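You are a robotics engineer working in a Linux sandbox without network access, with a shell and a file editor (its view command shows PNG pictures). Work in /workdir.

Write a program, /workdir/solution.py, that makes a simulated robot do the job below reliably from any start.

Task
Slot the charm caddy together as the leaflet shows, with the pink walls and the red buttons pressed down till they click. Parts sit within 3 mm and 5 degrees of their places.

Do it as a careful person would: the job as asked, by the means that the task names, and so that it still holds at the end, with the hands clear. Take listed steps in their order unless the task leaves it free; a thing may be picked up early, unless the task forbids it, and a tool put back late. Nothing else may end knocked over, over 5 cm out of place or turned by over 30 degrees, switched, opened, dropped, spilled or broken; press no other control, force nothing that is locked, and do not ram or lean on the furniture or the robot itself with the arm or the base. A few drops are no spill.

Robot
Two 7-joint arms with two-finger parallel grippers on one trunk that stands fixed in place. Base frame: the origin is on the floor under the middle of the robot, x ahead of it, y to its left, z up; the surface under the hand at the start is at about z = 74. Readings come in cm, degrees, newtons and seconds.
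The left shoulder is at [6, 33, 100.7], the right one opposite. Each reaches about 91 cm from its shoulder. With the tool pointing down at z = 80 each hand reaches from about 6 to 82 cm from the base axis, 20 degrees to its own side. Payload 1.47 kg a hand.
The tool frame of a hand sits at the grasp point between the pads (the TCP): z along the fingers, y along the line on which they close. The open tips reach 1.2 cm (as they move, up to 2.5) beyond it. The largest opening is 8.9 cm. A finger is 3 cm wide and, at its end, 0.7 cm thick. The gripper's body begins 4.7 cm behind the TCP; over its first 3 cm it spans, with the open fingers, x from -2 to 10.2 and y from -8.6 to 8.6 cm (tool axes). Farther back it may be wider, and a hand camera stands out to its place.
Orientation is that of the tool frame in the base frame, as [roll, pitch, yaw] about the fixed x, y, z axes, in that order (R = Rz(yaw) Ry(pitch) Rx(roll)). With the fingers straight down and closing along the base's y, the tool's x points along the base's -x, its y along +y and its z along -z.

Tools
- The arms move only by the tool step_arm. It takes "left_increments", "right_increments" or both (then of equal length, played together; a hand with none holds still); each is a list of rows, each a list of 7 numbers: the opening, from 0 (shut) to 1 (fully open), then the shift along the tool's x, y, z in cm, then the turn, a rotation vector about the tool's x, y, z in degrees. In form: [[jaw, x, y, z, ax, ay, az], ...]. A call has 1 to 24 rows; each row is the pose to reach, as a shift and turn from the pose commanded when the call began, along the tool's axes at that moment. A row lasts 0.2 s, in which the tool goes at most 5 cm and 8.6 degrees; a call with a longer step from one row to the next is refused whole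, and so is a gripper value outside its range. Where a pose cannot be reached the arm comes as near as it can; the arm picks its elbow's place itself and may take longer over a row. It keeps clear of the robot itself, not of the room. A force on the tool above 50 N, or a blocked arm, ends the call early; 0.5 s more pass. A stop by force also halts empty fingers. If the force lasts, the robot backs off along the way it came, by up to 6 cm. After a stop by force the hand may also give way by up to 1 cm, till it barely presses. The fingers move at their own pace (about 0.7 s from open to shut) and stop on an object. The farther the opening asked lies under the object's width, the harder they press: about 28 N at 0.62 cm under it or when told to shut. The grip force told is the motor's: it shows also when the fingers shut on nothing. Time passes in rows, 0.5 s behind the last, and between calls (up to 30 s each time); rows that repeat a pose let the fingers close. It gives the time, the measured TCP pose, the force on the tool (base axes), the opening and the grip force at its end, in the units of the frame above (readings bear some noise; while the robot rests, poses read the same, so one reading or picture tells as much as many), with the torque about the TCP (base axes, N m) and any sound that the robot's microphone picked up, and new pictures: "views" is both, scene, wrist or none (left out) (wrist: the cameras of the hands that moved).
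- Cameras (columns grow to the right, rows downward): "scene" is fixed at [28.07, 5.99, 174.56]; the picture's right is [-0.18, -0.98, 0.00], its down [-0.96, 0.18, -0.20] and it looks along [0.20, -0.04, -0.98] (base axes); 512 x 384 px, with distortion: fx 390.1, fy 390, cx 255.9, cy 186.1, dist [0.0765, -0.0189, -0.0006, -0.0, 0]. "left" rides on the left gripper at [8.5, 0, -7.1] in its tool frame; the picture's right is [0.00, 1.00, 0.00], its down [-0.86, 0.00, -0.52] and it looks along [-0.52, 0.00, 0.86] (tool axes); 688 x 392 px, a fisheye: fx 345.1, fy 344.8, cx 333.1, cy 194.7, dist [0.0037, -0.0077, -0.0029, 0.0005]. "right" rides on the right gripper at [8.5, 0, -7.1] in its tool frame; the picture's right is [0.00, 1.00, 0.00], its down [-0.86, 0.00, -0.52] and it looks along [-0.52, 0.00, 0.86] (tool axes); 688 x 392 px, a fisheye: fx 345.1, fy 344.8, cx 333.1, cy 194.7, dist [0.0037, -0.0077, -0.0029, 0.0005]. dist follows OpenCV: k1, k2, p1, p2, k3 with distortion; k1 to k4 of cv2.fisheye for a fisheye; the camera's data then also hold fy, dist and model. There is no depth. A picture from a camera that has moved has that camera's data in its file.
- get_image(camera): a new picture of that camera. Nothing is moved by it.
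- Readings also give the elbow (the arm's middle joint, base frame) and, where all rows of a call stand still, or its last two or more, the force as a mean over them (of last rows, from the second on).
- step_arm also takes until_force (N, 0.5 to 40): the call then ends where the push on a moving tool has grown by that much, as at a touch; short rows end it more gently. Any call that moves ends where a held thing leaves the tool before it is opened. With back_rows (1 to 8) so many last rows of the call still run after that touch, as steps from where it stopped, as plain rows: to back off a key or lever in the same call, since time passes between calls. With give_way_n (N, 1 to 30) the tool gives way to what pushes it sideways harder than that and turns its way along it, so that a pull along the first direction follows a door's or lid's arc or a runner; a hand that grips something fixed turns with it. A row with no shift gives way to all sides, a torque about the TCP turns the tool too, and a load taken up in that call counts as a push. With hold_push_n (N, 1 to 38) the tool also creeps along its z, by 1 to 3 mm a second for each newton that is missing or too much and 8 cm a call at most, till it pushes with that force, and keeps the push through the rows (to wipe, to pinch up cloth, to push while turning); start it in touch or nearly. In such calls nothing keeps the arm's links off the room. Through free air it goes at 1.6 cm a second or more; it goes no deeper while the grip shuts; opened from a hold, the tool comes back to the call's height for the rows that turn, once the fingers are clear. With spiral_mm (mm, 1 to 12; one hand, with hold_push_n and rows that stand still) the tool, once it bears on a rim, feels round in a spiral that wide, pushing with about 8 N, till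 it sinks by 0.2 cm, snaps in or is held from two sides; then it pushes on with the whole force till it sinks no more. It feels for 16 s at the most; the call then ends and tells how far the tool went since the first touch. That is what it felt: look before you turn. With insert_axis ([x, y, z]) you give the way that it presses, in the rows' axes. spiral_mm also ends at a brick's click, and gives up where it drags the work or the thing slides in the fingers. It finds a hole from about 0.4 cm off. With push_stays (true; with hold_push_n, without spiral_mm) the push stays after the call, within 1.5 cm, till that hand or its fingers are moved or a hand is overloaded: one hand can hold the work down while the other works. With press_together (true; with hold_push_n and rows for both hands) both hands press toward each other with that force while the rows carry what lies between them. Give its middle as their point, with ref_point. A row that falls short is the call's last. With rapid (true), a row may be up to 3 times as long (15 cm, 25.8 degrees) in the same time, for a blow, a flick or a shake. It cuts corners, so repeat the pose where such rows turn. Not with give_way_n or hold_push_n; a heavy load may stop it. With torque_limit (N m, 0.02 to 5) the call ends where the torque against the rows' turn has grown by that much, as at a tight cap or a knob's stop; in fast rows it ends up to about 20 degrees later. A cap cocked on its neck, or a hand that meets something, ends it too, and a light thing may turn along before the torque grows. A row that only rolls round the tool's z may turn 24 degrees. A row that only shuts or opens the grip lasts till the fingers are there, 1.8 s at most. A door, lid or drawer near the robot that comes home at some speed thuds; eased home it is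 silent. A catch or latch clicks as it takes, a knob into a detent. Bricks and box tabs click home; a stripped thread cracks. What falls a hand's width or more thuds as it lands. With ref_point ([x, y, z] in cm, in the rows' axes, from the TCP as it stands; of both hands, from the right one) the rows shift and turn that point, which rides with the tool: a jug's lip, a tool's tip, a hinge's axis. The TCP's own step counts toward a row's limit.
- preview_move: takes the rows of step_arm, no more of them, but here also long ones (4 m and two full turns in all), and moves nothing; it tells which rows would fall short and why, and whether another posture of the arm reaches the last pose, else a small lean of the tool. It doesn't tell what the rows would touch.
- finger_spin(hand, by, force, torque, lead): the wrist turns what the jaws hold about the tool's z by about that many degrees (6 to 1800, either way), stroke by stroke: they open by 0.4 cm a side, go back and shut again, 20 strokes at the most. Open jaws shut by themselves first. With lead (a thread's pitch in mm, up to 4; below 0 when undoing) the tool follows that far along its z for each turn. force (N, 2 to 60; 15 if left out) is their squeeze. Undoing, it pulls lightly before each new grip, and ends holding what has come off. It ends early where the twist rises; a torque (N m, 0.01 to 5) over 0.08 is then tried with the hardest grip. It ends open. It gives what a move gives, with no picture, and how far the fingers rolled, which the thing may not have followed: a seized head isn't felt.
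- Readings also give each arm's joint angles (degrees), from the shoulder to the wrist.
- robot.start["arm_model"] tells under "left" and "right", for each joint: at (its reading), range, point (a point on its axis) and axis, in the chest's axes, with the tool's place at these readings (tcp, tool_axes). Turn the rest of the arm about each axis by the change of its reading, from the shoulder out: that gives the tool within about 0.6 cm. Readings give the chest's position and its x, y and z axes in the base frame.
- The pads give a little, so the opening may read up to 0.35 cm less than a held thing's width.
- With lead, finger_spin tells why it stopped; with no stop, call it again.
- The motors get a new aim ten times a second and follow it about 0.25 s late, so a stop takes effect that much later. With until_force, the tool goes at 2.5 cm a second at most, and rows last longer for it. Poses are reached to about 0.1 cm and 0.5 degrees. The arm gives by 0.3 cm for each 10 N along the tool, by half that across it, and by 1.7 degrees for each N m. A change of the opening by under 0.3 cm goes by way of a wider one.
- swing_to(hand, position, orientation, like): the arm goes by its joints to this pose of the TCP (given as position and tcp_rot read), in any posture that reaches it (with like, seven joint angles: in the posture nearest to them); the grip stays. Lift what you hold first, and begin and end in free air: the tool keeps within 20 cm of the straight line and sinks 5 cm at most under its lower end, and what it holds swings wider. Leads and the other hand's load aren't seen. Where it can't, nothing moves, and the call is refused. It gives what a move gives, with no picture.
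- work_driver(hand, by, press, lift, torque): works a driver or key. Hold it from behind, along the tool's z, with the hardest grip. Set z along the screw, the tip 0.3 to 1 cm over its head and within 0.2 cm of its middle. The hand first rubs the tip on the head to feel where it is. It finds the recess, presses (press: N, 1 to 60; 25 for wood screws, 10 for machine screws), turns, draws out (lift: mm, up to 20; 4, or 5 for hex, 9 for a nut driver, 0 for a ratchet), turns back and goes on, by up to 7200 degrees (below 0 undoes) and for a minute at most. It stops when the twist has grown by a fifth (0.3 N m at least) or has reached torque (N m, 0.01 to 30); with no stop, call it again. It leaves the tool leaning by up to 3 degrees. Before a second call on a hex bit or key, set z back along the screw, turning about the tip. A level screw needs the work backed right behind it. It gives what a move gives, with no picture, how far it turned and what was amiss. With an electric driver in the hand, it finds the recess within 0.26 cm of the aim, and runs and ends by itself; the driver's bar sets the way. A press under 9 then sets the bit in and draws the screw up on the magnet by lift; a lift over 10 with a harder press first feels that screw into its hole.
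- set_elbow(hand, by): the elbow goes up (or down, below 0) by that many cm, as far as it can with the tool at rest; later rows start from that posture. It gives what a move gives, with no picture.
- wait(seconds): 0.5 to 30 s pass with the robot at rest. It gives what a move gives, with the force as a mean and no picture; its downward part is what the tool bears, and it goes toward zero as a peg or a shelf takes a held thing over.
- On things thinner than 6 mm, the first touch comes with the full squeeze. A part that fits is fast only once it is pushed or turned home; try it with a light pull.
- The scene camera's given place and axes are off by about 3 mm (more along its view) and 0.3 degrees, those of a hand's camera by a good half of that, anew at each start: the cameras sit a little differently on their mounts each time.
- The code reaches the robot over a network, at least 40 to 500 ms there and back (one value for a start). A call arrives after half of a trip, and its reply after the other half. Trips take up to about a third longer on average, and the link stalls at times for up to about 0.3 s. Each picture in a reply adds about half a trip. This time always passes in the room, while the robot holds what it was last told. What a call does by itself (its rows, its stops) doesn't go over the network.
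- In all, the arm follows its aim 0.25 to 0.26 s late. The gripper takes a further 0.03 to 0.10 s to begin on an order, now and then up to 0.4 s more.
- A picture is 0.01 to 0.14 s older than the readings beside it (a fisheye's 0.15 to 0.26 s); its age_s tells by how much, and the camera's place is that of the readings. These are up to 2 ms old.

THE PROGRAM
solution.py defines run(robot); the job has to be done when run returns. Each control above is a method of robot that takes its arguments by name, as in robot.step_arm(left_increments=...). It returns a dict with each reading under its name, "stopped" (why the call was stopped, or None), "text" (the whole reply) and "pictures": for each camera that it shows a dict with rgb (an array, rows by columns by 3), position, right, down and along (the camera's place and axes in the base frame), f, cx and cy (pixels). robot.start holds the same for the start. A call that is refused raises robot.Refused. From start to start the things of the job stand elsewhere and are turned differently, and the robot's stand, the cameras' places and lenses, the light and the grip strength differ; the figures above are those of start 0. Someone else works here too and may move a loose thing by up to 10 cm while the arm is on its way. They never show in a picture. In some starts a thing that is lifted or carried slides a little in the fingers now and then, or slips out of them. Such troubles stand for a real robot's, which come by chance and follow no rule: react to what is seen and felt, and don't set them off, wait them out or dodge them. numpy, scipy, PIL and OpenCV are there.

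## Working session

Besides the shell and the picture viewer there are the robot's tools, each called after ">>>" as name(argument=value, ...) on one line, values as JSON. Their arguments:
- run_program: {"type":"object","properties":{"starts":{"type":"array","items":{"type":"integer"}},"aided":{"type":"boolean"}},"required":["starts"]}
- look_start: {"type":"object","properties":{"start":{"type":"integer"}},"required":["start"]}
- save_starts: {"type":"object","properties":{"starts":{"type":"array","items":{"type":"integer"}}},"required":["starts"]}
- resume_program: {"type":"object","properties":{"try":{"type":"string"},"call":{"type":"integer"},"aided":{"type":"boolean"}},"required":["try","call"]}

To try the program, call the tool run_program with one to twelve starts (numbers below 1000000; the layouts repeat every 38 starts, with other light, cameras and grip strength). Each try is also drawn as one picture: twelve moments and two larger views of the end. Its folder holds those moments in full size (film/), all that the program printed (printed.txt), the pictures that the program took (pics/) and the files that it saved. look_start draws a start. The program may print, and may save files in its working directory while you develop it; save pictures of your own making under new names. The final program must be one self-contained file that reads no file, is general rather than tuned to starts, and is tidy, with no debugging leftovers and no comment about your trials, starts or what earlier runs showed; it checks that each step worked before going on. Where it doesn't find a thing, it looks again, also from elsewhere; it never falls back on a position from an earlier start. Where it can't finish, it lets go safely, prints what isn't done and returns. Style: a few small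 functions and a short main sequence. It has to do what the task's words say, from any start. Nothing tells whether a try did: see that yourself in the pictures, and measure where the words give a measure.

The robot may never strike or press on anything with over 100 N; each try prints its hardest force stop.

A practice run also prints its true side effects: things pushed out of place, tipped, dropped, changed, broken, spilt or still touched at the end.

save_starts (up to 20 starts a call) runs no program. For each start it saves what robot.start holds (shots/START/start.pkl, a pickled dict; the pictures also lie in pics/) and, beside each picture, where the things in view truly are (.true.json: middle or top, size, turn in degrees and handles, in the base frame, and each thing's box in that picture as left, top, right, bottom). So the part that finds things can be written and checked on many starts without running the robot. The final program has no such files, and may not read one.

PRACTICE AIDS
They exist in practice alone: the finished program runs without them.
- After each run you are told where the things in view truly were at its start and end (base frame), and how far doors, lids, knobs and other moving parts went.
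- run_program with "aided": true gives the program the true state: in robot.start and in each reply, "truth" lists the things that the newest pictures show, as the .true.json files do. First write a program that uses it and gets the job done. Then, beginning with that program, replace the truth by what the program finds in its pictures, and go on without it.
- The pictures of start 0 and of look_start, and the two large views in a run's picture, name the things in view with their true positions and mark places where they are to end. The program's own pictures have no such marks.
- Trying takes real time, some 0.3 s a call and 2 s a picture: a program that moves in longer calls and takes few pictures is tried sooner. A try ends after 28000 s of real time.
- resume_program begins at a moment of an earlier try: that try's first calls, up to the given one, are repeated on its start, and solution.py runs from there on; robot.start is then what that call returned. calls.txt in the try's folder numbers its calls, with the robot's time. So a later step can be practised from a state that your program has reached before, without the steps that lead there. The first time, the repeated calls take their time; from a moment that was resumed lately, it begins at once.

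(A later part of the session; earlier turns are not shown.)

```bash
cd /workdir && ls && cat build.sh && wc -l src/* dev/debug.py && cat src/a_geom.py src/b_vision.py
```

```text
__pycache__
build.sh
dev
mont.py
pics
runs
shots
solution.py
src
start0
v
#!/bin/sh
# build.sh [final]  : final = without the development wrappers
cd /workdir; cat src/[a-z]_*.py > solution.py
[ "$1" = final ] || cat > /tmp/tail.py <<X


import io as _io, contextlib as _cl
_run2 = run
def run(robot):
    buf = open('log.txt', 'w')
    try:
        with _cl.redirect_stdout(buf): _run2(robot)
    finally:
        buf.close(); print(''.join(l for l in open('log.txt') if not l[:6].strip().replace('.', '').isdigit())[-300:])
X
[ "$1" = final ] || cat dev/debug.py /tmp/tail.py >> solution.py
python3 -m py_compile solution.py
  164 src/a_geom.py
  250 src/b_vision.py
  120 src/c_arm.py
  130 src/d_plan.py
  340 src/e_steps.py
   74 dev/debug.py
 1078 total
"""Slot the charm caddy together: long walls, divider, end walls, handle bar, buttons.

Lengths are in cm, angles in degrees, poses are 4 x 4 matrices in the base frame.
A part's frame has its origin at the middle of its foot, x along it and z up.
"""
from functools import lru_cache
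from itertools import product

import cv2
import numpy as np
from scipy import ndimage
from scipy.optimize import least_squares
from scipy.spatial.transform import Rotation

TABLE = 74.0
UP = np.array([0.0, 0.0, 1.0])


class Trouble(Exception):
    """A step did not work out."""


# ---------------------------------------------------------------- poses

def pose(place=(0, 0, 0), yaw=0.0, pitch=0.0, roll=0.0):
    T = np.eye(4)
    T[:3, :3] = Rotation.from_euler("xyz", [roll, pitch, yaw], degrees=True).as_matrix()
    T[:3, 3] = place
    return T


def apply(T, points):
    return np.asarray(points, float) @ T[:3, :3].T + T[:3, 3]


def shifted(T, by):
    T = T.copy()
    T[:3, 3] += by
    return T


def inv(T):
    return np.linalg.inv(T)


def yaw_of(T):
    return np.degrees(np.arctan2(-T[0, 1], T[1, 1]))


def turn_of(T):
    return Rotation.from_matrix(T[:3, :3]).as_rotvec(degrees=True)


def twist(values):
    """The pose of a shift and a rotation vector."""
    T = pose(values[:3])
    T[:3, :3] = Rotation.from_rotvec(values[3:6], degrees=True).as_matrix()
    return T


def norm(v, axis=-1):
    return np.linalg.norm(v, axis=axis)


def unit(v):
    return v / (norm(v)[..., None] + 1e-12)


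# ---------------------------------------------------------------- the kit

def mirrored(half):
    return list(half) + [(-u, v) for u, v in half[::-1] if u != 0]


def rounded(half_x, half_y, radius, centre=(0, 0), steps=5):
    ring = []
    for k, (sx, sy) in enumerate([(1, 1), (-1, 1), (-1, -1), (1, -1)]):
        for a in np.radians(90 * k + 90 * (np.arange(steps) + 0.5) / steps):
            ring.append((centre[0] + sx * (half_x - radius) + radius * np.cos(a),
                         centre[1] + sy * (half_y - radius) + radius * np.sin(a)))
    return ring


def subdivided(ring, step):
    ring = np.asarray(ring, float)
    return np.vstack([np.linspace(a, b, int(norm(b - a) / step) + 1, endpoint=False)
                      for a, b in zip(ring, np.roll(ring, -1, 0))])


class Shape:
    """A coloured plate: a counter-clockwise outline with holes, standing or lying."""

    def __init__(self, name, colour, outline, holes, thickness, standing):
        self.name, self.colour, self.thickness, self.standing = name, colour, thickness, standing
        axes = np.array([[1.0, 0, 0], [0, 0, 1], [0, -1, 0]]) if standing else np.eye(3)
        lift = np.zeros(3) if standing else UP * thickness / 2
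        rings = [outline] + [hole[::-1] for hole in holes]
        self.half = axes[2] * thickness / 2
        self.rings = [subdivided(ring, 1.5) @ axes[:2] + lift for ring in rings]
        self.corners = np.vstack([self.rings[0] + self.half, self.rings[0] - self.half])
        self.height = self.corners[:, 2].max()
        self.middle = UP * self.height / 2
        edges = [e for ring in rings for e in self._edges(np.asarray(ring) @ axes[:2] + lift)]
        self.points, self.tangents, self.faces_a, self.faces_b = np.array(edges).transpose(1, 0, 2)

    def _edges(self, ring):
        """Points on the convex edges, each with its direction and its two faces' normals."""
        across = unit(self.half)
        for before, a, b in zip(np.roll(ring, 1, 0), ring, np.roll(ring, -1, 0)):
            side, last = np.cross(unit(b - a), across), np.cross(unit(a - before), across)
            count = max(1, round(norm(b - a) / 0.25))
            for i, sign in product(range(count), (1, -1)):
                yield a + (b - a) * (i + 0.5) / count + sign * self.half, unit(b - a), side, sign * across
            if np.cross(last, side) @ across > 0:
                for s in np.linspace(-0.6, 0.6, 4):
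                    yield a + s * self.half, across, last, side


def notch(x, mouth, end):
    return [(x + 0.36, mouth), (x + 0.36, end), (x - 0.36, end), (x - 0.36, mouth)]


CROSS_FOOT = notch(4.0, 0, 2.5)[::-1] + [(5.6, 0)]
HEART = mirrored([(0, 5.3), (1.05, 6.35), (1.2, 7.1), (0.95, 7.7), (0.5, 7.85), (0, 7.4)])
FLOOR = Shape("floor", "teal", rounded(9.0, 5.8, 0.8),
              [rounded(1.26, 0.36, 0.01, c, 1) for c in product((-3.6, 3.6), (-4.0, 4.0))], 1.0, False)
LONG_WALL = Shape("long wall", "pink", mirrored(
    [(2.4, 0.9), (2.4, 0), (4.8, 0), (4.8, 0.9), (8.8, 0.9), (8.8, 5.9)]
    + notch(7.2, 5.9, 3.4) + notch(0, 5.9, 3.4)[:2]), [], 0.6, True)
DIVIDER = Shape("divider", "yellow", mirrored(CROSS_FOOT + [(5.6, 5.0)]), [], 0.6, True)
END_WALL = Shape("end wall", "blue", mirrored(
    CROSS_FOOT + [(5.6, 5.5), (1.4, 10.4), (0.3, 10.4), (0.3, 12.2)]), [HEART], 0.6, True)
BAR = Shape("handle bar", "green", rounded(8.8, 1.3, 1.2),
            [rounded(0.37, 0.37, 0.37, (x, 0), 2) for x in (-7.2, 7.2)], 1.0, False)
BUTTON = Shape("button", "red", rounded(1.05, 1.05, 1.05), [], 1.4, False)
LONG_RACK = Shape("rack", None, rounded(7.5, 4.7, 0.01, steps=1), [], 3.0, False)
END_RACK = Shape("rack", None, rounded(6.0, 7.2, 0.01, steps=1), [], 3.0, False)


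class Part:
    """A thing on the table. Its group lists what moves with it; under `above` it is hidden."""

    def __init__(self, shape, T, above=0.0):
        self.shape, self.T, self.above, self.group = shape, T, above, [self]

    @property
    def place(self):
        return self.T[:3, 3]

    def join(self, group):
        self.group.remove(self)
        self.group = group
        group.append(self)


def grouped(*parts):
    for part in parts[1:]:
        part.join(parts[0].group)
    return parts[0].group


def move_group(group, motion):
    for part in group:
        part.T = motion @ part.T


# ---------------------------------------------------------------- seeing

HUES = {"red": (0, 10, 0.25), "yellow": (49, 9, 0.42), "green": (125, 28, 0.14),
        "teal": (178, 20, 0.16), "blue": (224, 20, 0.22), "pink": (334, 15, 0.16)}
WORK_AREA = np.array([[26.0, -52.0], [92.0, 56.0]])


class View:
    """A picture with its camera; mount corrects the camera's given pose."""

    def __init__(self, picture, mount=None):
        self.picture = picture
        self.given = pose(picture["position"])
        self.given[:3, :3] = np.transpose([picture[k] for k in ("right", "down", "along")])
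        self.camera = self.given if mount is None else self.given @ mount
        rgb = picture["rgb"].astype(np.float32) / 255
        value = rgb.max(2)
        grey = rgb[(value > 0.25) & (value < 0.96) & (np.ptp(rgb, axis=2) < 0.2 * value)]
        if len(grey) > 500:
            rgb /= np.median(grey / grey.mean(1, keepdims=True), 0)
        self.hue, self.saturation, self.value = cv2.split(cv2.cvtColor(rgb, cv2.COLOR_RGB2HSV))
        self.size = np.array(self.hue.shape[::-1])
        self._chroma = {}

    def project(self, points, camera=None):
        p, k = self.picture, self.picture["dist"]
        local = apply(inv(self.camera if camera is None else camera), points)
        r = norm(local[..., :2]) + 1e-9
        t = np.arctan2(r, local[..., 2])
        if p["model"] == "fisheye":
            t = np.minimum(t, 1.6)
            radius = t * np.polyval([k[3], k[2], k[1], k[0], 1], t * t)
        else:
            t = np.tan(np.minimum(t, 0.95))
            radius = t * np.polyval([k[4], k[1], k[0], 1], t * t)
        return local[..., :2] * (radius / r)[..., None] * [p["f"], p["fy"]] + [p["cx"], p["cy"]]

    def on_plane(self, pixel, z):
        """Where a pixel's ray meets the level z."""
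        p = self.picture
        offset = (np.asarray(pixel) - [p["cx"], p["cy"]]) / [p["f"], p["fy"]]
        t = np.linspace(0, 1.4, 60)
        rays = np.stack([np.sin(t), 0 * t, np.cos(t)], 1)
        t = np.interp(norm(offset), (self.project(rays, np.eye(4))[:, 0] - p["cx"]) / p["f"], t)
        ray = self.camera[:3, :3] @ np.append(unit(offset) * np.sin(t), np.cos(t))
        return self.camera[:3, 3] + ray * (z - self.camera[2, 3]) / min(ray[2], -1e-3)

    def shows(self, pixels, margin=2):
        return np.all((pixels >= margin) & (pixels < self.size - 1 - margin), axis=-1)

    def chroma(self, colour):
        """How strongly each pixel has one of the kit's colours."""
        if colour not in self._chroma:
            hue, width, _ = HUES[colour]
            off = np.abs((self.hue - hue + 180) % 360 - 180)
            self._chroma[colour] = np.clip((width - off) / 5 + 0.5, 0, 1) * self.saturation * self.value
        return self._chroma[colour]

    def mask(self, colour):
        return self.chroma(colour) > np.maximum(0.06, HUES[colour][2] * self.value)

    def outline(self, parts):
        """The pixels that the parts cover."""
        image = np.zeros(self.hue.shape, np.uint8)
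        for part in parts:
            faces = []
            for sign in (1, -1):
                rings = [apply(part.T, ring + sign * part.shape.half) for ring in part.shape.rings]
                rings = [np.maximum(ring, [-np.inf, -np.inf, part.above]) for ring in rings]
                faces.append([np.rint(self.project(ring) * 8).astype(np.int32) for ring in rings])
                cv2.fillPoly(image, faces[-1], 1, shift=3)
            for a, b in zip(*faces):
                for quad in np.stack([a, np.roll(a, 1, 0), np.roll(b, 1, 0), b], 1):
                    cv2.fillConvexPoly(image, quad, 1, shift=3)
        return image

    def edges(self, part, reach):
        """Points of a part's silhouette, the pixels where its colour ends near them, and the normals there."""
        shape, local = part.shape, apply(inv(part.T), self.camera[:3, 3])
        sight = local - shape.points
        rim = np.sum(sight * shape.faces_a, 1) * np.sum(sight * shape.faces_b, 1) < 0
        points = apply(part.T, shape.points)
        pixels = self.project(points)
        rim &= self.shows(pixels, 4) & (points[:, 2] > part.above)
        points, pixels = points[rim], pixels[rim]
        if not len(points):
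            return points, pixels, pixels

        def seen(direction):
            return self.project(points + 0.02 * direction[rim] @ part.T[:3, :3].T) - pixels

        normals = unit(seen(shape.tangents))[:, ::-1] * [1, -1]
        normals *= np.sign(np.sum(normals * seen(shape.faces_a + shape.faces_b), 1))[:, None]
        steps = np.arange(-reach - 2, reach + 2.1, 0.5)
        line = (pixels[:, None] + normals[:, None] * steps[:, None]).astype(np.float32)
        profile = cv2.remap(self.chroma(shape.colour), line, None, cv2.INTER_LINEAR, borderMode=cv2.BORDER_REPLICATE)
        inside, outside = profile[:, :-8], profile[:, 8:]
        fall = profile[:, 3:-5] - profile[:, 5:-3]
        merit = fall / (inside + 0.05) * (inside > 0.07) * (outside < 0.35 * inside)
        merit *= np.exp(-0.5 * (steps[4:-4] / reach) ** 2)
        best, rows = merit.argmax(1), np.arange(len(points))
        window = profile[rows[:, None], best[:, None] + np.arange(9)]
        share = np.clip((window - window[:, -1:]) / (window[:, :1] - window[:, -1:] + 1e-6), 0, 1)
        offset = steps[best] + 0.5 * (share.sum(1) - 0.5)
        good = merit[rows, best] > 0.08
        return points[good], (pixels + normals * offset[:, None])[good], normals[good]


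def coloured(parts, colour=None):
    return [part for part in parts if part.shape.colour and colour in (None, part.shape.colour)]


def rim_of(view, parts):
    """The parts' pixels and a thin band around them."""
    body = view.outline(parts)
    width = int(np.clip(np.sqrt(body.sum()) / 10, 2, 6))
    band = cv2.dilate(body, np.ones((3, 3)), iterations=width + 1) - cv2.dilate(body, np.ones((3, 3)))
    return body > 0, band > 0


def match(parts, view, others=()):
    """Near 1 where the view shows the parts of the first one's colour as posed; None if they are hidden."""
    colour = parts[0].shape.colour
    lead = coloured(parts, colour)
    body, band = rim_of(view, lead)
    clear = (view.value > 0.16) & (view.outline([p for p in coloured([*parts, *others]) if p not in lead]) == 0)
    mask = view.mask(colour)
    clear[body & mask] = True
    if (body & clear).sum() < max(12, 0.2 * body.sum()) or not (band & clear).any():
        return None
    return mask[body & clear].mean() - mask[band & clear].mean()


def edge_gaps(found, motion, mount=None):
    """How far, in pixels, the model's edges lie from those found in the pictures."""
    return np.concatenate([
        np.sum((view.project(apply(motion, points), None if mount is None else view.given @ mount) - pixels) * normals, 1)
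        for view, points, pixels, normals in found])


LEVEL = (30, 30, 0, 0, 0, 90)


def fit(parts, views, reaches=(10, 5, 2.5, 2), play=LEVEL):
    """Move the parts as one until their edges lie on the pictures' edges; returns how many do.

    play: how far they may shift along and turn about the first part's axes.
    """
    free = np.flatnonzero(play)
    spread, moved, close = np.array(play, float)[free], np.zeros(len(free)), 0
    for reach in reaches:
        frame = parts[0].T
        found = [(view, *view.edges(part, reach)) for view in views for part in coloured(parts)]
        if sum(len(item[1]) for item in found) < 10:
            return 0

        def motion(values):
            return frame @ twist(values @ np.eye(6)[free]) @ inv(frame)

        result = least_squares(lambda x: np.append(edge_gaps(found, motion(x)), (moved + x) / spread),
                               0 * moved, loss="cauchy", f_scale=max(0.6, reach / 3), max_nfev=15)
        moved, close = moved + result.x, int(np.sum(np.abs(result.fun[:-len(free)]) < 1))
        move_group(parts, motion(result.x))
    return close


def fit_mount(parts, views):
    """Find how a hand's camera sits from several views of the same parts; also returns the share of edges that agree."""
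    mount, spread = np.zeros(6), np.array([0.2, 0.2, 0.2, 0.2, 0.2, 0.2]) / 3
    for reach in (12, 6, 3, 2, 2):
        frame = parts[0].T
        found = [(view, *view.edges(part, reach)) for view in views for part in coloured(parts)]

        def motion(x):
            return frame @ pose((x[6], x[7], 0), x[8]) @ inv(frame)

        result = least_squares(lambda x: np.append(edge_gaps(found, motion(x), twist(x)) + x[9], x[:6] / spread / 3),
                               np.append(mount, np.zeros(4)), loss="cauchy", f_scale=max(0.6, reach / 3), max_nfev=20)
        mount = result.x[:6]
        move_group(parts, motion(result.x))
        for view in views:
            view.camera = view.given @ twist(mount)
    return twist(mount), np.mean(np.abs(result.fun) < 1)


def search(group, view):
    """Look for a group all over a view; returns the motions that may take it there."""
    trial = [Part(part.shape, part.T, part.above) for part in group]
    shape = group[0].shape
    lead = coloured(trial, shape.colour)
    middle = np.mean([part.place for part in lead], 0)
    level = (max(lead[0].above, middle[2]) + middle[2] + shape.height) / 2
    mask = view.mask(shape.colour)
    _, _, stats, centres = cv2.connectedComponentsWithStats(mask.astype(np.uint8))
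    found = []

    def put(place, yaw):
        for part, real in zip(trial, group):
            part.T = pose(place * [1, 1, 0], yaw) @ shifted(real.T, -middle * [1, 1, 0])

    for area, centre in zip(stats[1:, 4], centres[1:]):
        seed = view.on_plane(centre, level)
        if area < 10 or np.any(seed[:2] < WORK_AREA[0]) or np.any(seed[:2] > WORK_AREA[1]):
            continue
        put(seed, 0)
        if not 0.08 < area / (view.outline(lead).sum() + 1) < 8:
            continue
        guesses = []
        for yaw in [0] if shape is BUTTON else range(-84, 90, 12):
            put(seed, yaw)
            body, band = rim_of(view, lead)
            if not body.any() or not band.any():
                continue
            x, y, w, h = cv2.boundingRect((body | band).astype(np.uint8))
            kernel = (body / body.sum() - band / band.sum())[y:y + h, x:x + w].astype(np.float32)
            pad = max(w, h) // 2
            window = np.pad(mask, pad)[y:y + h + 2 * pad, x:x + w + 2 * pad].astype(np.float32)
            _, merit, _, at = cv2.minMaxLoc(cv2.matchTemplate(window, kernel, cv2.TM_CCORR))
            guesses.append((merit, view.on_plane(centre + at - pad, level), yaw))
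        merit, place, yaw = max(guesses, key=lambda guess: guess[0], default=(0, None, 0))
        if merit > 0.25:
            put(place, yaw)
            scale = 25 / max(25, norm(place - view.camera[:3, 3]))
            fit(trial, [view], (2 + round(12 * scale), 2 + round(4 * scale), 2))
            found.append(trial[0].T @ inv(group[0].T))
    return found


def find(group, views, others=(), taken=()):
    """Put a group where the views together show it best, away from taken places; False if they don't show it."""
    best, best_merit = None, 0.45
    for motion in [motion for view in views for motion in search(group, view)]:
        trial = [Part(part.shape, motion @ part.T, part.above) for part in group]
        if any(norm(trial[0].place[:2] - place[:2]) < 1.5 for place in taken):
            continue
        merits = []
        for view in views:
            seen = [Part(part.shape, part.T, part.above) for part in trial]
            fit(seen, [view], (4, 2), (0.5, 0.5, 0, 0, 0, 2))
            merits.append(match(seen, view, others))
        merits = sorted(merit for merit in merits if merit is not None)[-2:]
        merit = np.sum(merits) / (len(merits) + 0.15) if merits else 0
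        if merit > best_merit:
            best, best_merit = motion, merit
    if best is not None:
        move_group(group, best)
        fit(group, views, (4, 2))
    return best is not None
```

```bash
cd /workdir && cat src/c_arm.py src/d_plan.py
```

```text
# ---------------------------------------------------------------- the arms

DOWN = np.diag([-1.0, 1.0, -1.0, 1.0])
FULL_GAP = 8.9
FAR_REACH = 63.6


def tool(place, yaw=0.0, lean=0.0):
    """A tool pose with the fingers down; a negative lean turns them away from the camera's side."""
    return pose(place, yaw, lean) @ DOWN


def tip_length(gap):
    return 2.5 - 1.3 * (gap / FULL_GAP) ** 3


@lru_cache(None)
def hand_points(gap):
    """Points on the underside of the fingers, the linkage, the body and the camera (tool frame)."""
    wide, tip = 0.37 * (gap - 1.4), tip_length(gap)
    rows = [(1.5, gap / 2 + 0.2, tip), (1.5, gap / 2 + 0.8, tip), (1.5, gap / 2 + 1.3, 1.0), (1.5, gap / 2 + 1.4, -1.2),
            (1.4, 3.3 + wide, -2.8), (0.8, 4.0 + wide, -3.1), (0.8, 4.7 + wide, -3.4), (0.8, 5.3 + wide, -3.7),
            (0.8, 5.8 + wide, -4.0), (2.3, 2.0, -4.4), (2.3, 3.5, -4.4), (2.3, 4.6, -4.7), (3.0, 5.2, -6.0)]
    points = [(x * half, side * y, z) for half, y, z in rows for x in (-1, -0.5, 0, 0.5, 1) for side in (-1, 1)]
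    camera = [(x, y, z) for x, z in ((5.0, -9.5), (7.6, -7.2), (9.3, -6.0), (11.2, -8.5)) for y in (-1.8, -0.6, 0.6, 1.8)]
    return np.array(points + camera)


class Arm:
    def __init__(self, cell, name):
        self.cell, self.name = cell, name
        self.side = 1 if name == "left" else -1
        self.shoulder = np.array(cell.reply["chest position"]) + cell.robot.start["arm_model"][name]["point"][0]
        self.opening, self.mount = FULL_GAP, None
        self.held, self.grip = None, None

    def read(self, what):
        return self.cell.reply[f"{self.name}_{what}"]

    @property
    def T(self):
        roll, pitch, yaw = self.read("tcp_rot")
        return pose(self.read("position"), yaw, pitch, roll)

    def stretch(self, T):
        """The distance from the shoulder to the wrist with the tool at T (or at each of several poses)."""
        axis = T[..., :3, 2]
        back = self.shoulder - T[..., :3, 3] + 24.7 * axis
        along = np.sum(back * axis, -1)
        return np.hypot(along, np.sqrt(np.maximum(0, norm(back) ** 2 - along ** 2)) - 7.6)

    def bearing(self, place):
        return np.degrees(np.arctan2(place[1] - self.shoulder[1], place[0] - self.shoulder[0]))

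    def wrist_turn(self, T):
        """How far the last joint is wound: its range runs from about 5 to 355."""
        return (self.side * (yaw_of(T) - self.bearing(T[:3, 3] - 24.7 * T[:3, 2]))) % 360

    def within_reach(self, T):
        """T, drawn toward the shoulder if it lies too far out."""
        for _ in range(6):
            inward = unit((self.shoulder - T[:3, 3] + 24.7 * T[:3, 2]) * [1, 1, 0])
            T = shifted(T, inward * max(0, self.stretch(T) - FAR_REACH))
        return T

    def play(self, poses, **options):
        """One call that takes the tool through the poses."""
        now = inv(self.T)
        rows = [[self.opening / FULL_GAP, *(now @ T)[:3, 3], *turn_of(now @ T)] for T in poses]
        rows = np.array(rows).tolist()
        return self.cell.note(self.cell.robot.step_arm(**{f"{self.name}_increments": rows}, views="none", **options))

    def line(self, goal, step):
        """Poses from here to goal, turning the way that the last joint allows."""
        start = self.T
        wound = self.wrist_turn(start)
        wound += 360 * round((self.read("joint angles")[6] + 180 - wound) / 360)
        expected = self.side * (self.wrist_turn(goal) - wound)
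        turn = yaw_of(goal) - yaw_of(start)
        turn = (turn + 180) % 360 - 180
        if norm(goal[:3, 3] - start[:3, 3]) > 12 or abs(turn) > 15:
            turn += 360 * round((expected - turn) / 360)
        leans = [turn_of(pose(yaw=-yaw_of(T)) @ T @ DOWN) for T in (start, goal)]
        count = max(norm(goal[:3, 3] - start[:3, 3]) / step, (abs(turn) + norm(leans[1] - leans[0])) / 7.5)
        poses = []
        for s in np.linspace(0, 1, int(count) + 2)[1:]:
            lean = twist(np.append(np.zeros(3), (1 - s) * leans[0] + s * leans[1]))
            T = pose((1 - s) * start[:3, 3] + s * goal[:3, 3], yaw_of(start) + s * turn) @ lean @ DOWN
            poses.append(self.within_reach(T))
        return poses

    def move(self, goal, step=2.5, **options):
        """Go to goal in a straight line; False if something stopped the hand."""
        for _ in range(8):
            poses = self.line(goal, step)
            if self.play(poses[:22], **options)["stopped"]:
                return False
            if len(poses) <= 22:
                break
        return True

    def settle(self, goal):
        """Go to a goal nearby, exactly."""
        for _ in range(3):
            self.move(goal, 1.5)
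            miss = inv(self.T) @ goal
            if norm(miss[:3, 3]) < 0.06 and norm(turn_of(miss)) < 0.3:
                break

    def shift(self, by, step=1.5, **options):
        return self.move(shifted(self.T, by), step, **options)

    def set_opening(self, gap):
        self.opening = gap
        self.play([self.T] * 2)

    def look(self):
        return View(self.cell.picture(self.name), self.mount)


# ---------------------------------------------------------------- planning

class Kind:
    """How one kind of part is gripped and where it belongs on the floor."""

    def __init__(self, seats, entry, width, opening, grip_height, grip_depth, clicks=False):
        self.seats, self.entry, self.width, self.opening = seats, entry, width, opening
        self.grip_height, self.grip_depth, self.clicks = grip_height, grip_depth, clicks


KINDS = {
    LONG_WALL: Kind([pose((0, y, 0.1)) for y in (-4, 4)], 0.9, 0.6, 2.6, 4.8, 1.1, clicks=True),
    DIVIDER: Kind([pose((0, 0, 1), 90)], 5.0, 0.6, 2.1, 4.15, 0.85),
    END_WALL: Kind([pose((x, 0, 1), 90) for x in (-7.2, 7.2)], 5.0, 0.6, 2.6, 9.0, 1.5),
    BAR: Kind([pose((0, 0, 11.4))], 1.8, 2.6, 4.4, 0.0, 0.0),
    BUTTON: Kind([pose((x, 0, 12.4)) for x in (-7.2, 7.2)], 0.8, 2.1, 4.0, 0.0, 0.0, clicks=True),
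}
LEANS = (0, -10, 10, -20, 20, -27, 27, -34, 34, -41, 41)


def tips_at(point, yaw, lean, gap, sideways=0.0):
    """The tool pose whose fingertips' edge passes through a point."""
    T = tool(point, yaw, lean)
    return shifted(T, -T[:3, :3] @ [sideways, 0, tip_length(gap)])


def grasps(shape):
    """Tool poses in a part's frame that grip it, each with a cost."""
    kind = KINDS[shape]
    for yaw, lean in product(range(0, 360, 20 if shape is BUTTON else 180), LEANS):
        sin, cos, cost = np.sin(np.radians(lean)), np.cos(np.radians(lean)), (lean / 30) ** 2
        if shape.standing:
            for offset in (0.0, 1.0) if shape is DIVIDER else (0.0,):
                axis = tool((0, 0, 0), yaw, lean)[:3, 2]
                middle = UP * kind.grip_height - offset * np.sign(axis[0] * abs(lean)) * np.array([1, 0, 0])
                yield tips_at(middle + axis * kind.grip_depth / cos, yaw, lean, kind.width), cost + 0.2 * offset
        elif abs(lean) <= 27:
            sideways = -0.6 * np.sign(lean)
            height = 0.2 + (1.3 - abs(sideways)) * abs(sin)
            yield tips_at(UP * height, yaw, lean, kind.width, sideways), 4 * cost + 0.3 * abs(sideways)


def clearance(points, obstacles):
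    """The least distance from the points to obstacles that reach down to the table."""
    near = obstacles[norm(obstacles[:, :2] - points[:, :2].mean(0)) < 16]
    gaps = points[:, None] - near
    gaps[..., 2] = np.maximum(gaps[..., 2], 0)
    return norm(gaps).min(initial=10.0)


def reach_cost(arm, T, lift):
    """0 for a comfortable pose, over 20 for one out of reach."""
    turn = arm.wrist_turn(T)
    return (5 * max(0, arm.stretch(T) - 62) ** 2 + 0.3 * max(0, arm.stretch(shifted(T, UP * lift)) - 63) ** 2
            + (max(0, 25 - min(turn, 360 - turn)) / 5) ** 2)


def pose_cost(cell, arm, T, gap, obstacles, lift=8):
    cost = reach_cost(arm, T, lift)
    if cost < 200:
        points = apply(T, hand_points(gap))
        room = clearance(points, obstacles)
        behind = np.min(cell.back + 0.55 * (points[:, 2] - TABLE) - points[:, 0])
        cost += 40 * max(0, 0.9 - room) ** 2 + 0.3 * max(0, 2.5 - room) + min(6.0, 0.5 * max(0, 1 - behind) ** 2)
        cost += 10 * max(0, TABLE + 1 - points[-16:, 2].min())
    return cost


def choose(cell, part, options, goals, gap, avoid=()):
    """The best (cost, arm, tool pose in the part's frame, goal) for taking a part to one of some goals."""
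    here = cell.obstacles([part] if part.shape.colour else part.group)
    best = (np.inf, None, None, None)
    for arm, (grasp, cost) in product(cell.arms, options):
        T = part.T @ grasp
        cost += pose_cost(cell, arm, T, gap, here, 13 if part.shape is DIVIDER else 8)
        cost += sum(15 for other, failed in avoid if other is arm and norm(turn_of(inv(failed) @ T)) < 25)
        for goal in goals if cost < best[0] else ():
            total = cost + pose_cost(cell, arm, goal @ grasp, gap, here)
            total += 0.002 * abs(arm.wrist_turn(goal @ grasp) - arm.wrist_turn(T))
            if total < best[0]:
                best = (total, arm, grasp, goal)
    return best


def turns(shape):
    """The ways round that a part fits its seat."""
    return [pose(yaw=yaw) for yaw in range(0, 360, 30 if shape is BUTTON else 180)]


def floor_cost(cell, floors):
    """For each floor pose, how much leaning and stretching the hands need to fill its seats."""
    left, right = cell.arms
    cost = 0
    for shape, arms in ((LONG_WALL, [left]), (END_WALL, [right]), (BAR, cell.arms)):
        options = [(grasp, price) for grasp, price in grasps(shape) if abs(yaw_of(grasp)) < 90]
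        for seat in KINDS[shape].seats:
            cost += np.min([price + np.maximum(0, arm.stretch(floors @ shifted(seat, UP * 6) @ grasp) - 61) ** 2
                            for grasp, price in options for arm in arms], 0)
    return cost


def floor_room(floors, obstacles):
    """For each floor pose, the distance from its rim to the nearest obstacle."""
    local = np.einsum("nji,nkj->nki", floors[:, :2, :2], obstacles[None, :, :2] - floors[:, None, :2, 3])
    return norm(np.maximum(np.abs(local) - [9.0, 5.8], 0)).min(1)


def floor_goal(cell):
    """The best place that the floor can slide to."""
    floor = cell.floor
    obstacles = cell.obstacles(floor.group)[::2]
    steps = np.array([(0, 0, 0)] + [(x - floor.place[0], y - floor.place[1], turn) for x, y, turn in product(
        np.arange(54, 76, 1.5), np.arange(-12, 18, 1.5), range(-75, 76, 15))])

    def slid(steps):
        floors = np.tile(floor.T, (len(steps), 1, 1))
        floors[:, :3, :3] = Rotation.from_euler("z", steps[:, 2:], degrees=True).as_matrix() @ floor.T[:3, :3]
        floors[:, :2, 3] += steps[:, :2]
        return floors

    margin = min(1.2, 0.8 * floor_room(floor.T[None], obstacles)[0])
    for share in np.linspace(1, 0.1, 10):
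        steps = steps[floor_room(slid(steps * share), obstacles) >= margin]
    floors = slid(steps)
    tall = obstacles[obstacles[:, 2] > TABLE + 7.5]
    cost = floor_cost(cell, floors) + 0.4 * np.any(steps, 1) + 0.01 * norm(steps[:, :2]) + 0.003 * np.abs(steps[:, 2])
    cost += 0.1 * np.maximum(0, 3 - floor_room(floors, obstacles)) ** 2 + 0.03 * np.maximum(0, 7 - floor_room(floors, tall)) ** 2
    return floors[cost.argmin()]
```

```bash
cd /workdir && cat src/e_steps.py dev/debug.py
```

```text
# ---------------------------------------------------------------- the workplace

class Cell:
    """The robot and what it knows of the kit."""

    def __init__(self, robot):
        self.robot, self.reply, self.sounds = robot, robot.start, []
        self.arms = [Arm(self, "left"), Arm(self, "right")]
        flat, racked = pose(UP * TABLE), TABLE + 3

        def in_rack(shape, y):
            return Part(shape, pose((0, y, TABLE + 1.2)), racked)

        self.floor, self.long_rack = Part(FLOOR, flat), Part(LONG_RACK, flat)
        groups = [self.floor.group, grouped(in_rack(LONG_WALL, -2.5), in_rack(LONG_WALL, 2.5), self.long_rack),
                  grouped(in_rack(END_WALL, -5), in_rack(END_WALL, 5), in_rack(DIVIDER, 0), Part(END_RACK, flat)),
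                  [Part(BAR, flat)], [Part(BUTTON, flat)], [Part(BUTTON, flat)]]
        self.parts = [part for group in groups for part in group]
        self.back = None

    def note(self, reply):
        self.reply = reply
        self.sounds.append(reply.get("heard") or "")
        return reply

    def picture(self, camera):
        return self.robot.get_image(camera=camera)["pictures"][camera]

    def other(self, arm):
        return self.arms[arm is self.arms[0]]

    def standing(self, without=()):
        """The things on the table, not those in a hand."""
        return [part for part in self.parts if part not in without and all(arm.held is not part for arm in self.arms)]

    def obstacles(self, without=()):
        return np.vstack([apply(part.T, part.shape.points[::3]) for part in self.standing(without)])

    def loose(self, shape):
        return [part for part in self.parts if part.shape is shape and part.group is not self.floor.group]


def travel(cell, arm, goal):
    """Take the hand and what it holds over everything in between, to straight above goal."""
    start = arm.T
    obstacles = cell.obstacles()
    way = np.linspace(start[:2, 3], goal[:2, 3], 30)
    near = norm(obstacles[:, None, :2] - way).min(1) < 12
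    top = max(TABLE + 8, obstacles[near, 2].max(initial=0)) + 1.5
    points = hand_points(0.0)
    if arm.held:
        points = np.vstack([points, apply(arm.grip, arm.held.shape.corners)])
    rises = [max(0, top - apply(T, points)[:, 2].min()) for T in (start, goal)]
    if norm(way[-1] - way[0]) < 1.5 and norm(turn_of(inv(start) @ goal)) < 12:
        return
    if rises[0] > 0.3 and not arm.shift(UP * rises[0]):
        raise Trouble("the hand met something on its way up")
    if not arm.move(shifted(goal, UP * rises[1]), 3.0):
        raise Trouble("the hand met something on its way")


def park(cell, arm):
    goal = tool((32, 42 * arm.side, 103))
    if norm(arm.T[:3, 3] - goal[:3, 3]) > 3:
        wound = np.clip(arm.wrist_turn(arm.T), 35, 325)
        travel(cell, arm, tool(goal[:3, 3], arm.bearing(goal[:3, 3]) + arm.side * wound))


def go_above(cell, arm, goal):
    """Bring a hand to a pose in free air, with the other hand out of the way."""
    park(cell, cell.other(arm))
    travel(cell, arm, goal)
    return arm.move(goal, until_force=4) if arm.T[2, 3] - goal[2, 3] > 0.3 else arm.move(goal)


def overviews(cell, forward=0.0):
    """Pictures of the whole work area from both hands and the scene camera."""
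    views = []
    for arm in cell.arms:
        place = np.array([50 + forward, 15 * arm.side + 3, 108])
        arm.opening = FULL_GAP if not arm.held else arm.opening
        go_above(cell, arm, tool(place, arm.bearing(place) + 22 * arm.side))
        views.append(arm.look())
    park(cell, arm)
    return views + [View(cell.picture("scene"))]


def survey(cell, groups):
    """Find the groups; what is not seen is looked for again from other places."""
    known = [part for part in cell.standing() if all(part not in group for group in groups)]
    for forward in (0, 12, -10):
        views = overviews(cell, forward)
        for group in list(groups):
            twins = [part.place for part in known if part.shape is group[0].shape]
            if find(group, views, known, twins):
                groups = [other for other in groups if other is not group]
                known += group
        if not groups:
            return
    raise Trouble(f"the {groups[0][0].shape.name} was not found")


def sighting(cell, arm, group, reaches=(14, 7, 3, 2)):
    """Look, and bring a group's pose up to date; returns the view, or None if the group isn't there."""
    view, before = arm.look(), group[0].T
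    others = cell.standing(group)
    if arm.held:
        arm.held.T = arm.T @ arm.grip
        others.append(arm.held)
    if fit(group, [view], reaches) and (match(group, view, others) or 0) > 0.5:
        return view
    move_group(group, before @ inv(group[0].T))
    return None


def refind(cell, arm, group):
    """Find a group that is no longer where it was."""
    others = cell.standing(group)
    twins = [part.place for part in others if part.shape is group[0].shape]
    if not find(group, [arm.look(), View(cell.picture("scene"))], others, twins):
        survey(cell, [group])


def calibrate(cell, arm):
    """Learn how a hand's camera really sits, from views of the floor with the hand turned different ways."""
    for _ in range(3):
        views, centre = [], cell.floor.place
        wounds = (30, 110, 250) if arm.wrist_turn(arm.T) < 180 else (250, 110, 30)
        for wound in wounds:
            yaw = arm.bearing(centre) + arm.side * wound
            go_above(cell, arm, arm.within_reach(tool(apply(pose(centre, yaw), (-3, 0, 18)), yaw)))
            views.append(View(cell.picture(arm.name)))
        mount, agreement = fit_mount(cell.floor.group, views)
        if agreement > 0.6 and all((match(cell.floor.group, view) or 1) > 0.6 for view in views):
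            arm.mount = mount
            return
        refind(cell, arm, cell.floor.group)
    raise Trouble("the camera's views of the floor disagree")


# ---------------------------------------------------------------- sliding things closer

def slide(cell, part, options, goal, press):
    """Slide a thing over the table with the fingertips, pressing on it or hooked behind it."""
    _, arm, grasp, _ = choose(cell, part, options, [goal], 7.0)
    arm.opening = 7.0
    seen = coloured(part.group)
    go_above(cell, arm, shifted(part.T @ grasp, UP * 7))
    before = part.T
    if seen and not sighting(cell, arm, part.group):
        refind(cell, arm, part.group)
    if norm(part.place - before[:3, 3]) > 1.5:
        return
    arm.move(shifted(part.T @ grasp, UP * 1.0), until_force=3)
    touched = not arm.shift(-UP * (1.8 if press else 1.0), 0.3, until_force=3)
    if press and touched:
        arm.shift(-UP * 0.35)
    if press == touched:
        start = arm.T
        end = goal @ inv(part.T) @ start
        arm.move(shifted(end, -UP * 0.35 * press), 0.6, until_force=15)
        step = arm.T @ inv(start)
        move_group(part.group, pose(step[:3, 3] * [1, 1, 0], yaw_of(step)))
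    arm.shift(UP * 7)
    if seen and not sighting(cell, arm, part.group, (25, 12, 5, 2)):
        refind(cell, arm, part.group)


def fingertip_poses(points, yaws, leans):
    return [(tips_at(np.add(point, UP * 1.3 * abs(np.sin(np.radians(lean)))), yaw, lean, 7.0), (lean / 30) ** 2 + 0.1 * norm(point[:2]))
            for point, yaw, lean in product(points, yaws, leans)]


def bring_floor(cell):
    """Slide the floor to where both hands can work on it."""
    options = fingertip_poses([(0, 0, 1), (3, 0, 1), (-3, 0, 1)], range(0, 360, 45), LEANS[:7])
    for _ in range(3):
        goal = floor_goal(cell)
        if np.allclose(goal, cell.floor.T):
            return
        slide(cell, cell.floor, options, goal, press=True)


def bring_rack(cell):
    """Draw the long walls' rack closer if a wall is out of reach."""
    rack, arm = cell.long_rack, cell.arms[0]
    for _ in range(3):
        far = np.sign(rack.T[:3, 1] @ (rack.place - arm.shoulder))
        inward = -far * rack.T[:3, 1]
        wall = max(coloured(rack.group), key=lambda part: -inward @ part.place)
        needs = [min(arm.stretch(shifted(wall.T @ grasp, inward * way + UP * 3)) for grasp, cost in grasps(LONG_WALL) if cost < 0.5)
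                 for way in range(15)]
        if needs[0] < 63.2:
            return
        way = np.argmax(np.array(needs) < 62.2) + 0.5
        behind = apply(inv(rack.T), wall.place)[1] + far * 3.4
        options = fingertip_poses([(0, behind, 4.8)], (90, 270), LEANS)
        slide(cell, rack, options, shifted(rack.T, inward * (way + 1.2)), press=False)


def return_rack(cell, home):
    rack = cell.long_rack
    if norm(rack.place - home[:3, 3]) > 2.5:
        options = fingertip_poses([(0, -2.5, 3), (0, 2.5, 3)], (90, 270), LEANS)
        slide(cell, rack, options, home, press=True)


# ---------------------------------------------------------------- assembling

def open_seats(cell, shape):
    """The seats (in the floor's frame) that no part fills yet."""
    filled = [part.place for part in cell.floor.group if part.shape is shape]
    return [seat for seat in KINDS[shape].seats
            if all(norm(apply(cell.floor.T, seat[:3, 3]) - place) > 2 for place in filled)]


def pick(cell, part, seat, avoid):
    """Grip a part and lift it; returns the arm and how the part is to sit, or None if that failed."""
    kind = KINDS[part.shape]
    goals = [cell.floor.T @ seat @ turn for turn in turns(part.shape)]
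    cost, arm, grasp, goal = choose(cell, part, list(grasps(part.shape)), goals, kind.opening, avoid)
    arm.opening = kind.opening
    T = part.T @ grasp
    aside = 5 * T[:3, 1] * np.sign(T[:3, 1] @ (arm.shoulder - T[:3, 3])) * part.shape.standing
    views, planned = [], part.T
    for offset in (UP * 11 + aside, UP * 4):
        if part.shape is BUTTON:
            part.T = pose(part.place, yaw_of(planned))
        goal_pose = shifted(part.T @ grasp, offset)
        if views:
            arm.move(shifted(part.T @ grasp, UP * 11))
            free = arm.move(goal_pose, until_force=4)
        else:
            free = go_above(cell, arm, goal_pose)
        views.append(sighting(cell, arm, part.group) if free else None)
        if views[-1] is None or norm(part.place - planned[:3, 3]) > 2:
            arm.shift(UP * (11 - offset[2]))
            refind(cell, arm, part.group)
            return None
    fit([part], views, (3, 2), (0.5, 0.3, 0, 0, 0, 0 if part.shape is BUTTON else 2))
    if part.shape is BUTTON:
        part.T = pose(part.place, yaw_of(planned))
    T = part.T @ grasp
    arm.settle(shifted(T, UP * 3))
    if not arm.move(T, 0.6, until_force=4):
        avoid.append((arm, T))
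        arm.shift(UP * 10)
        return None
    arm.set_opening(0.0)
    if not -0.4 < arm.read("finger_gap") - kind.width < 0.25:
        arm.set_opening(kind.opening)
        arm.shift(UP * 10)
        return None
    along = apply(part.T @ pose(), (0, 0, 0))
    arm.grip = inv(grasp)
    arm.grip[[0, 2], 3] = apply(inv(arm.T), along)[[0, 2]]
    arm.held, part.above = part, 0.0
    part.join([])
    arm.shift(UP * 3, 0.8)
    return arm, inv(cell.floor.T) @ goal


def insert(cell, arm, seat):
    """Lower the held part into its seat and press it home; False if it doesn't go in."""
    part, kind = arm.held, KINDS[arm.held.shape]

    def seated():
        return cell.floor.T @ seat @ inv(arm.grip)

    for attempt, nudge in enumerate([(0, 0), (0, 0), (0.2, 0), (-0.2, 0), (0, 0.2), (0, -0.2)]):
        if attempt == 0:
            go_above(cell, arm, shifted(seated(), UP * (kind.entry + 5)))
            if not sighting(cell, arm, cell.floor.group):
                refind(cell, arm, cell.floor.group)
            go_above(cell, arm, shifted(seated(), UP * (kind.entry + 1.2)))
        sighting(cell, arm, cell.floor.group, (6, 3, 2))
        goal = shifted(seated(), (cell.floor.T @ seat)[:3, :2] @ nudge)
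        arm.settle(shifted(goal, UP * (kind.entry + 0.5)))
        cell.sounds.clear()
        arm.move(shifted(goal, -UP * 0.5), 0.25, until_force=6)
        height = arm.T[2, 3] - goal[2, 3]
        if height < 0.55:
            for force in (10, 18):
                if kind.clicks and "snap" not in " ".join(cell.sounds):
                    arm.shift(-UP * 1.6, 0.3, until_force=force)
            if not kind.clicks or "snap" in " ".join(cell.sounds):
                part.T = cell.floor.T @ seat
                return True
        arm.move(shifted(goal, UP * (kind.entry + 1.2)), 0.8)
    return False


def release(cell, arm):
    part, arm.held = arm.held, None
    arm.set_opening(KINDS[part.shape].opening)
    arm.shift(UP * 6)
    return part


def install(cell, shape):
    """Fit one part of a kind into a free seat."""
    avoid = []
    for _ in range(6):
        seat = max(open_seats(cell, shape), key=lambda seat: (cell.floor.T @ seat)[0, 3])
        part = min(cell.loose(shape), key=lambda part: norm(part.place - cell.floor.place))
        picked = pick(cell, part, seat, avoid)
        if picked:
            arm, seat = picked
            if not insert(cell, arm, seat):
                raise Trouble(f"the {shape.name} does not go in")
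            release(cell, arm).join(cell.floor.group)
            return
    raise Trouble(f"the {shape.name} could not be picked up")


def assemble(cell):
    survey(cell, list({id(part.group): part.group for part in cell.parts}.values()))
    cell.back = cell.obstacles()[:, 0].max() + 3
    rack_home = cell.long_rack.T
    bring_rack(cell)
    bring_floor(cell)
    for arm in cell.arms[::-1]:
        calibrate(cell, arm)
    for shape, kind in KINDS.items():
        for _ in kind.seats:
            install(cell, shape)
        if shape is LONG_WALL:
            return_rack(cell, rack_home)


def run(robot):
    cell = Cell(robot)
    try:
        assemble(cell)
    except Trouble as trouble:
        print("Not finished:", trouble)
    for arm in cell.arms:
        park(cell, arm)


# ---- development wrappers
import pickle, time, sys
np.set_printoptions(precision=2, suppress=True, linewidth=200)
SHOTS = []
CELL = []
DEPTH = [0]
NAMES = {'caddy floor': FLOOR, 'long wall': LONG_WALL, 'divider': DIVIDER, 'end wall': END_WALL, 'handle bar': BAR, 'locking button': BUTTON}
TRUTH = [None]
def P(*a): print('%6.1f' % CELL[0].reply['clock'] + '  ' * DEPTH[0], *a, flush=True)
def desc(T): return '%s y%.1f' % (T[:3, 3], yaw_of(T))
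def terr(part):
    T = [t for t in (TRUTH[0] or []) if NAMES.get(t['name']) is part.shape]
    if not T: return ''
    c = apply(part.T, part.shape.middle)
    t = min(T, key=lambda t: norm(t['centre'] - c))
    d = part.T[:3, :3].T @ (c - t['centre'])
    dy = (yaw_of(part.T) - t['yaw'] - (90 if part.shape in (DIVIDER, END_WALL) else 0) + 90) % 180 - 90
    return 'ERR[%s %s %.1f tilt%s]' % (part.shape.name, d, 0 if part.shape is BUTTON else dy, t['tilt'])
def _wrap(name, after=None):
    f = globals()[name]
    def g(*a, **k):
        P('>', name, *[x.name if isinstance(x, (Arm, Shape)) else x.shape.name if isinstance(x, Part) else '' for x in a]); DEPTH[0] += 1
        try: r = f(*a, **k)
        finally: DEPTH[0] -= 1
        if after: P('<', name, after(r, *a))
        return r
    globals()[name] = g
def _post(name, after):
    f = globals()[name]
    def g(*a, **k):
        r = f(*a, **k); m = after(r, *a)
        if m is not None: P(name, m)
        return r
    globals()[name] = g
_init = Cell.__init__
def _i(self, robot): CELL.append(self); _init(self, robot)
Cell.__init__ = _i
def _pic(self, camera):
    r = self.robot.get_image(camera=camera); p = r['pictures'][camera]
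    TRUTH[0] = r.get('truth')
    SHOTS.append(dict(tag='', cam=camera, pic=p, truth=r.get('truth'), clock=self.reply['clock'],
        parts=[(q.shape.name, q.T.copy(), q.above) for q in self.parts],
        arms=[dict(T=a.T, mount=a.mount, held=a.held and self.parts.index(a.held), grip=a.grip, gap=a.read('finger_gap')) for a in self.arms]))
    msg = ''
    for a in self.arms:
        if a.held: msg += ' held ' + terr(Part(a.held.shape, a.T @ a.grip))
    P('pic', len(SHOTS) - 1, camera, msg)
    return p
Cell.picture = _pic
_play = Arm.play
def _p(self, poses, **o):
    r = _play(self, poses, **o); miss = inv(poses[-1]) @ self.T
    e, ea = norm(miss[:3, 3]), norm(turn_of(miss))
    flag = ('STOP(%s)' % r['stopped'][:90].split(': ', 1)[-1][:40] if r['stopped'] else 'SHORT' if e > 0.5 or ea > 1.5 else '')
    P('.', self.name[0], len(poses), self.T[:3, 3], 'y%.0f' % yaw_of(self.T), 'e%.2f/%.1f' % (e, ea), 'F', self.read('force'), 'g%.2f' % self.read('finger_gap'), 'J', np.round(self.read('joint angles')).astype(int), o or '', flag, r.get('heard', ''))
    return r
Arm.play = _p
_wrap('survey', lambda r, c, g: [(p.shape.name, desc(p.T), terr(p)) for p in c.parts])
_wrap('calibrate', lambda r, c, a: (a.mount[:3, 3], turn_of(a.mount), terr(c.floor)))
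for n in ('slide', 'refind', 'install', 'bring_rack', 'return_rack', 'bring_floor'): _wrap(n)
_wrap('pick', lambda r, c, p, *a: bool(r))
_wrap('insert', lambda r, *a: r)
_post('choose', lambda r, c, p, *a: 'cost %.1f %s lean %.0f at %s goal %s' % (r[0], r[1].name, np.degrees(np.arccos(-r[2][2, 2])) * np.sign(-r[2][2, 0]), desc(p.T @ r[2]), desc(r[3] @ r[2])))
_post('floor_goal', lambda r, c: desc(c.floor.T) + ' -> ' + desc(r) + ' cost %s' % floor_cost(c, np.array([c.floor.T, r])))
_post('fit_mount', lambda r, *a: 'agree %.2f' % r[1])
_post('sighting', lambda r, c, a, g, *x: ('match %.2f ' % match(g, r, c.standing(g) + [a.held] * bool(a.held)) if r else 'NONE ') + desc(g[0].T) + ' ' + ' '.join(terr(p) for p in g[:2]))
_run = run
def run(robot):
    t = time.process_time()
    try: _run(robot)
    finally:
        pickle.dump(SHOTS, open('shots.pkl', 'wb')); print('cpu %.0f s, pictures %d' % (time.process_time() - t, len(SHOTS)))
```

```bash
cd /workdir && ./build.sh && ls runs && nproc && free -g
```

```text
003_start7
004_start0
005_start0
006_start0
007_start0
008_start31
009_start40
009_start43
009_start44
009_start45
009_start48
009_start50
009_start53
009_start57
009_start60
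009_start63
009_start65
009_start66
2
               total        used        free      shared  buff/cache   available
Mem:               3           0           3           0           0           3
Swap:              0           0           0
```

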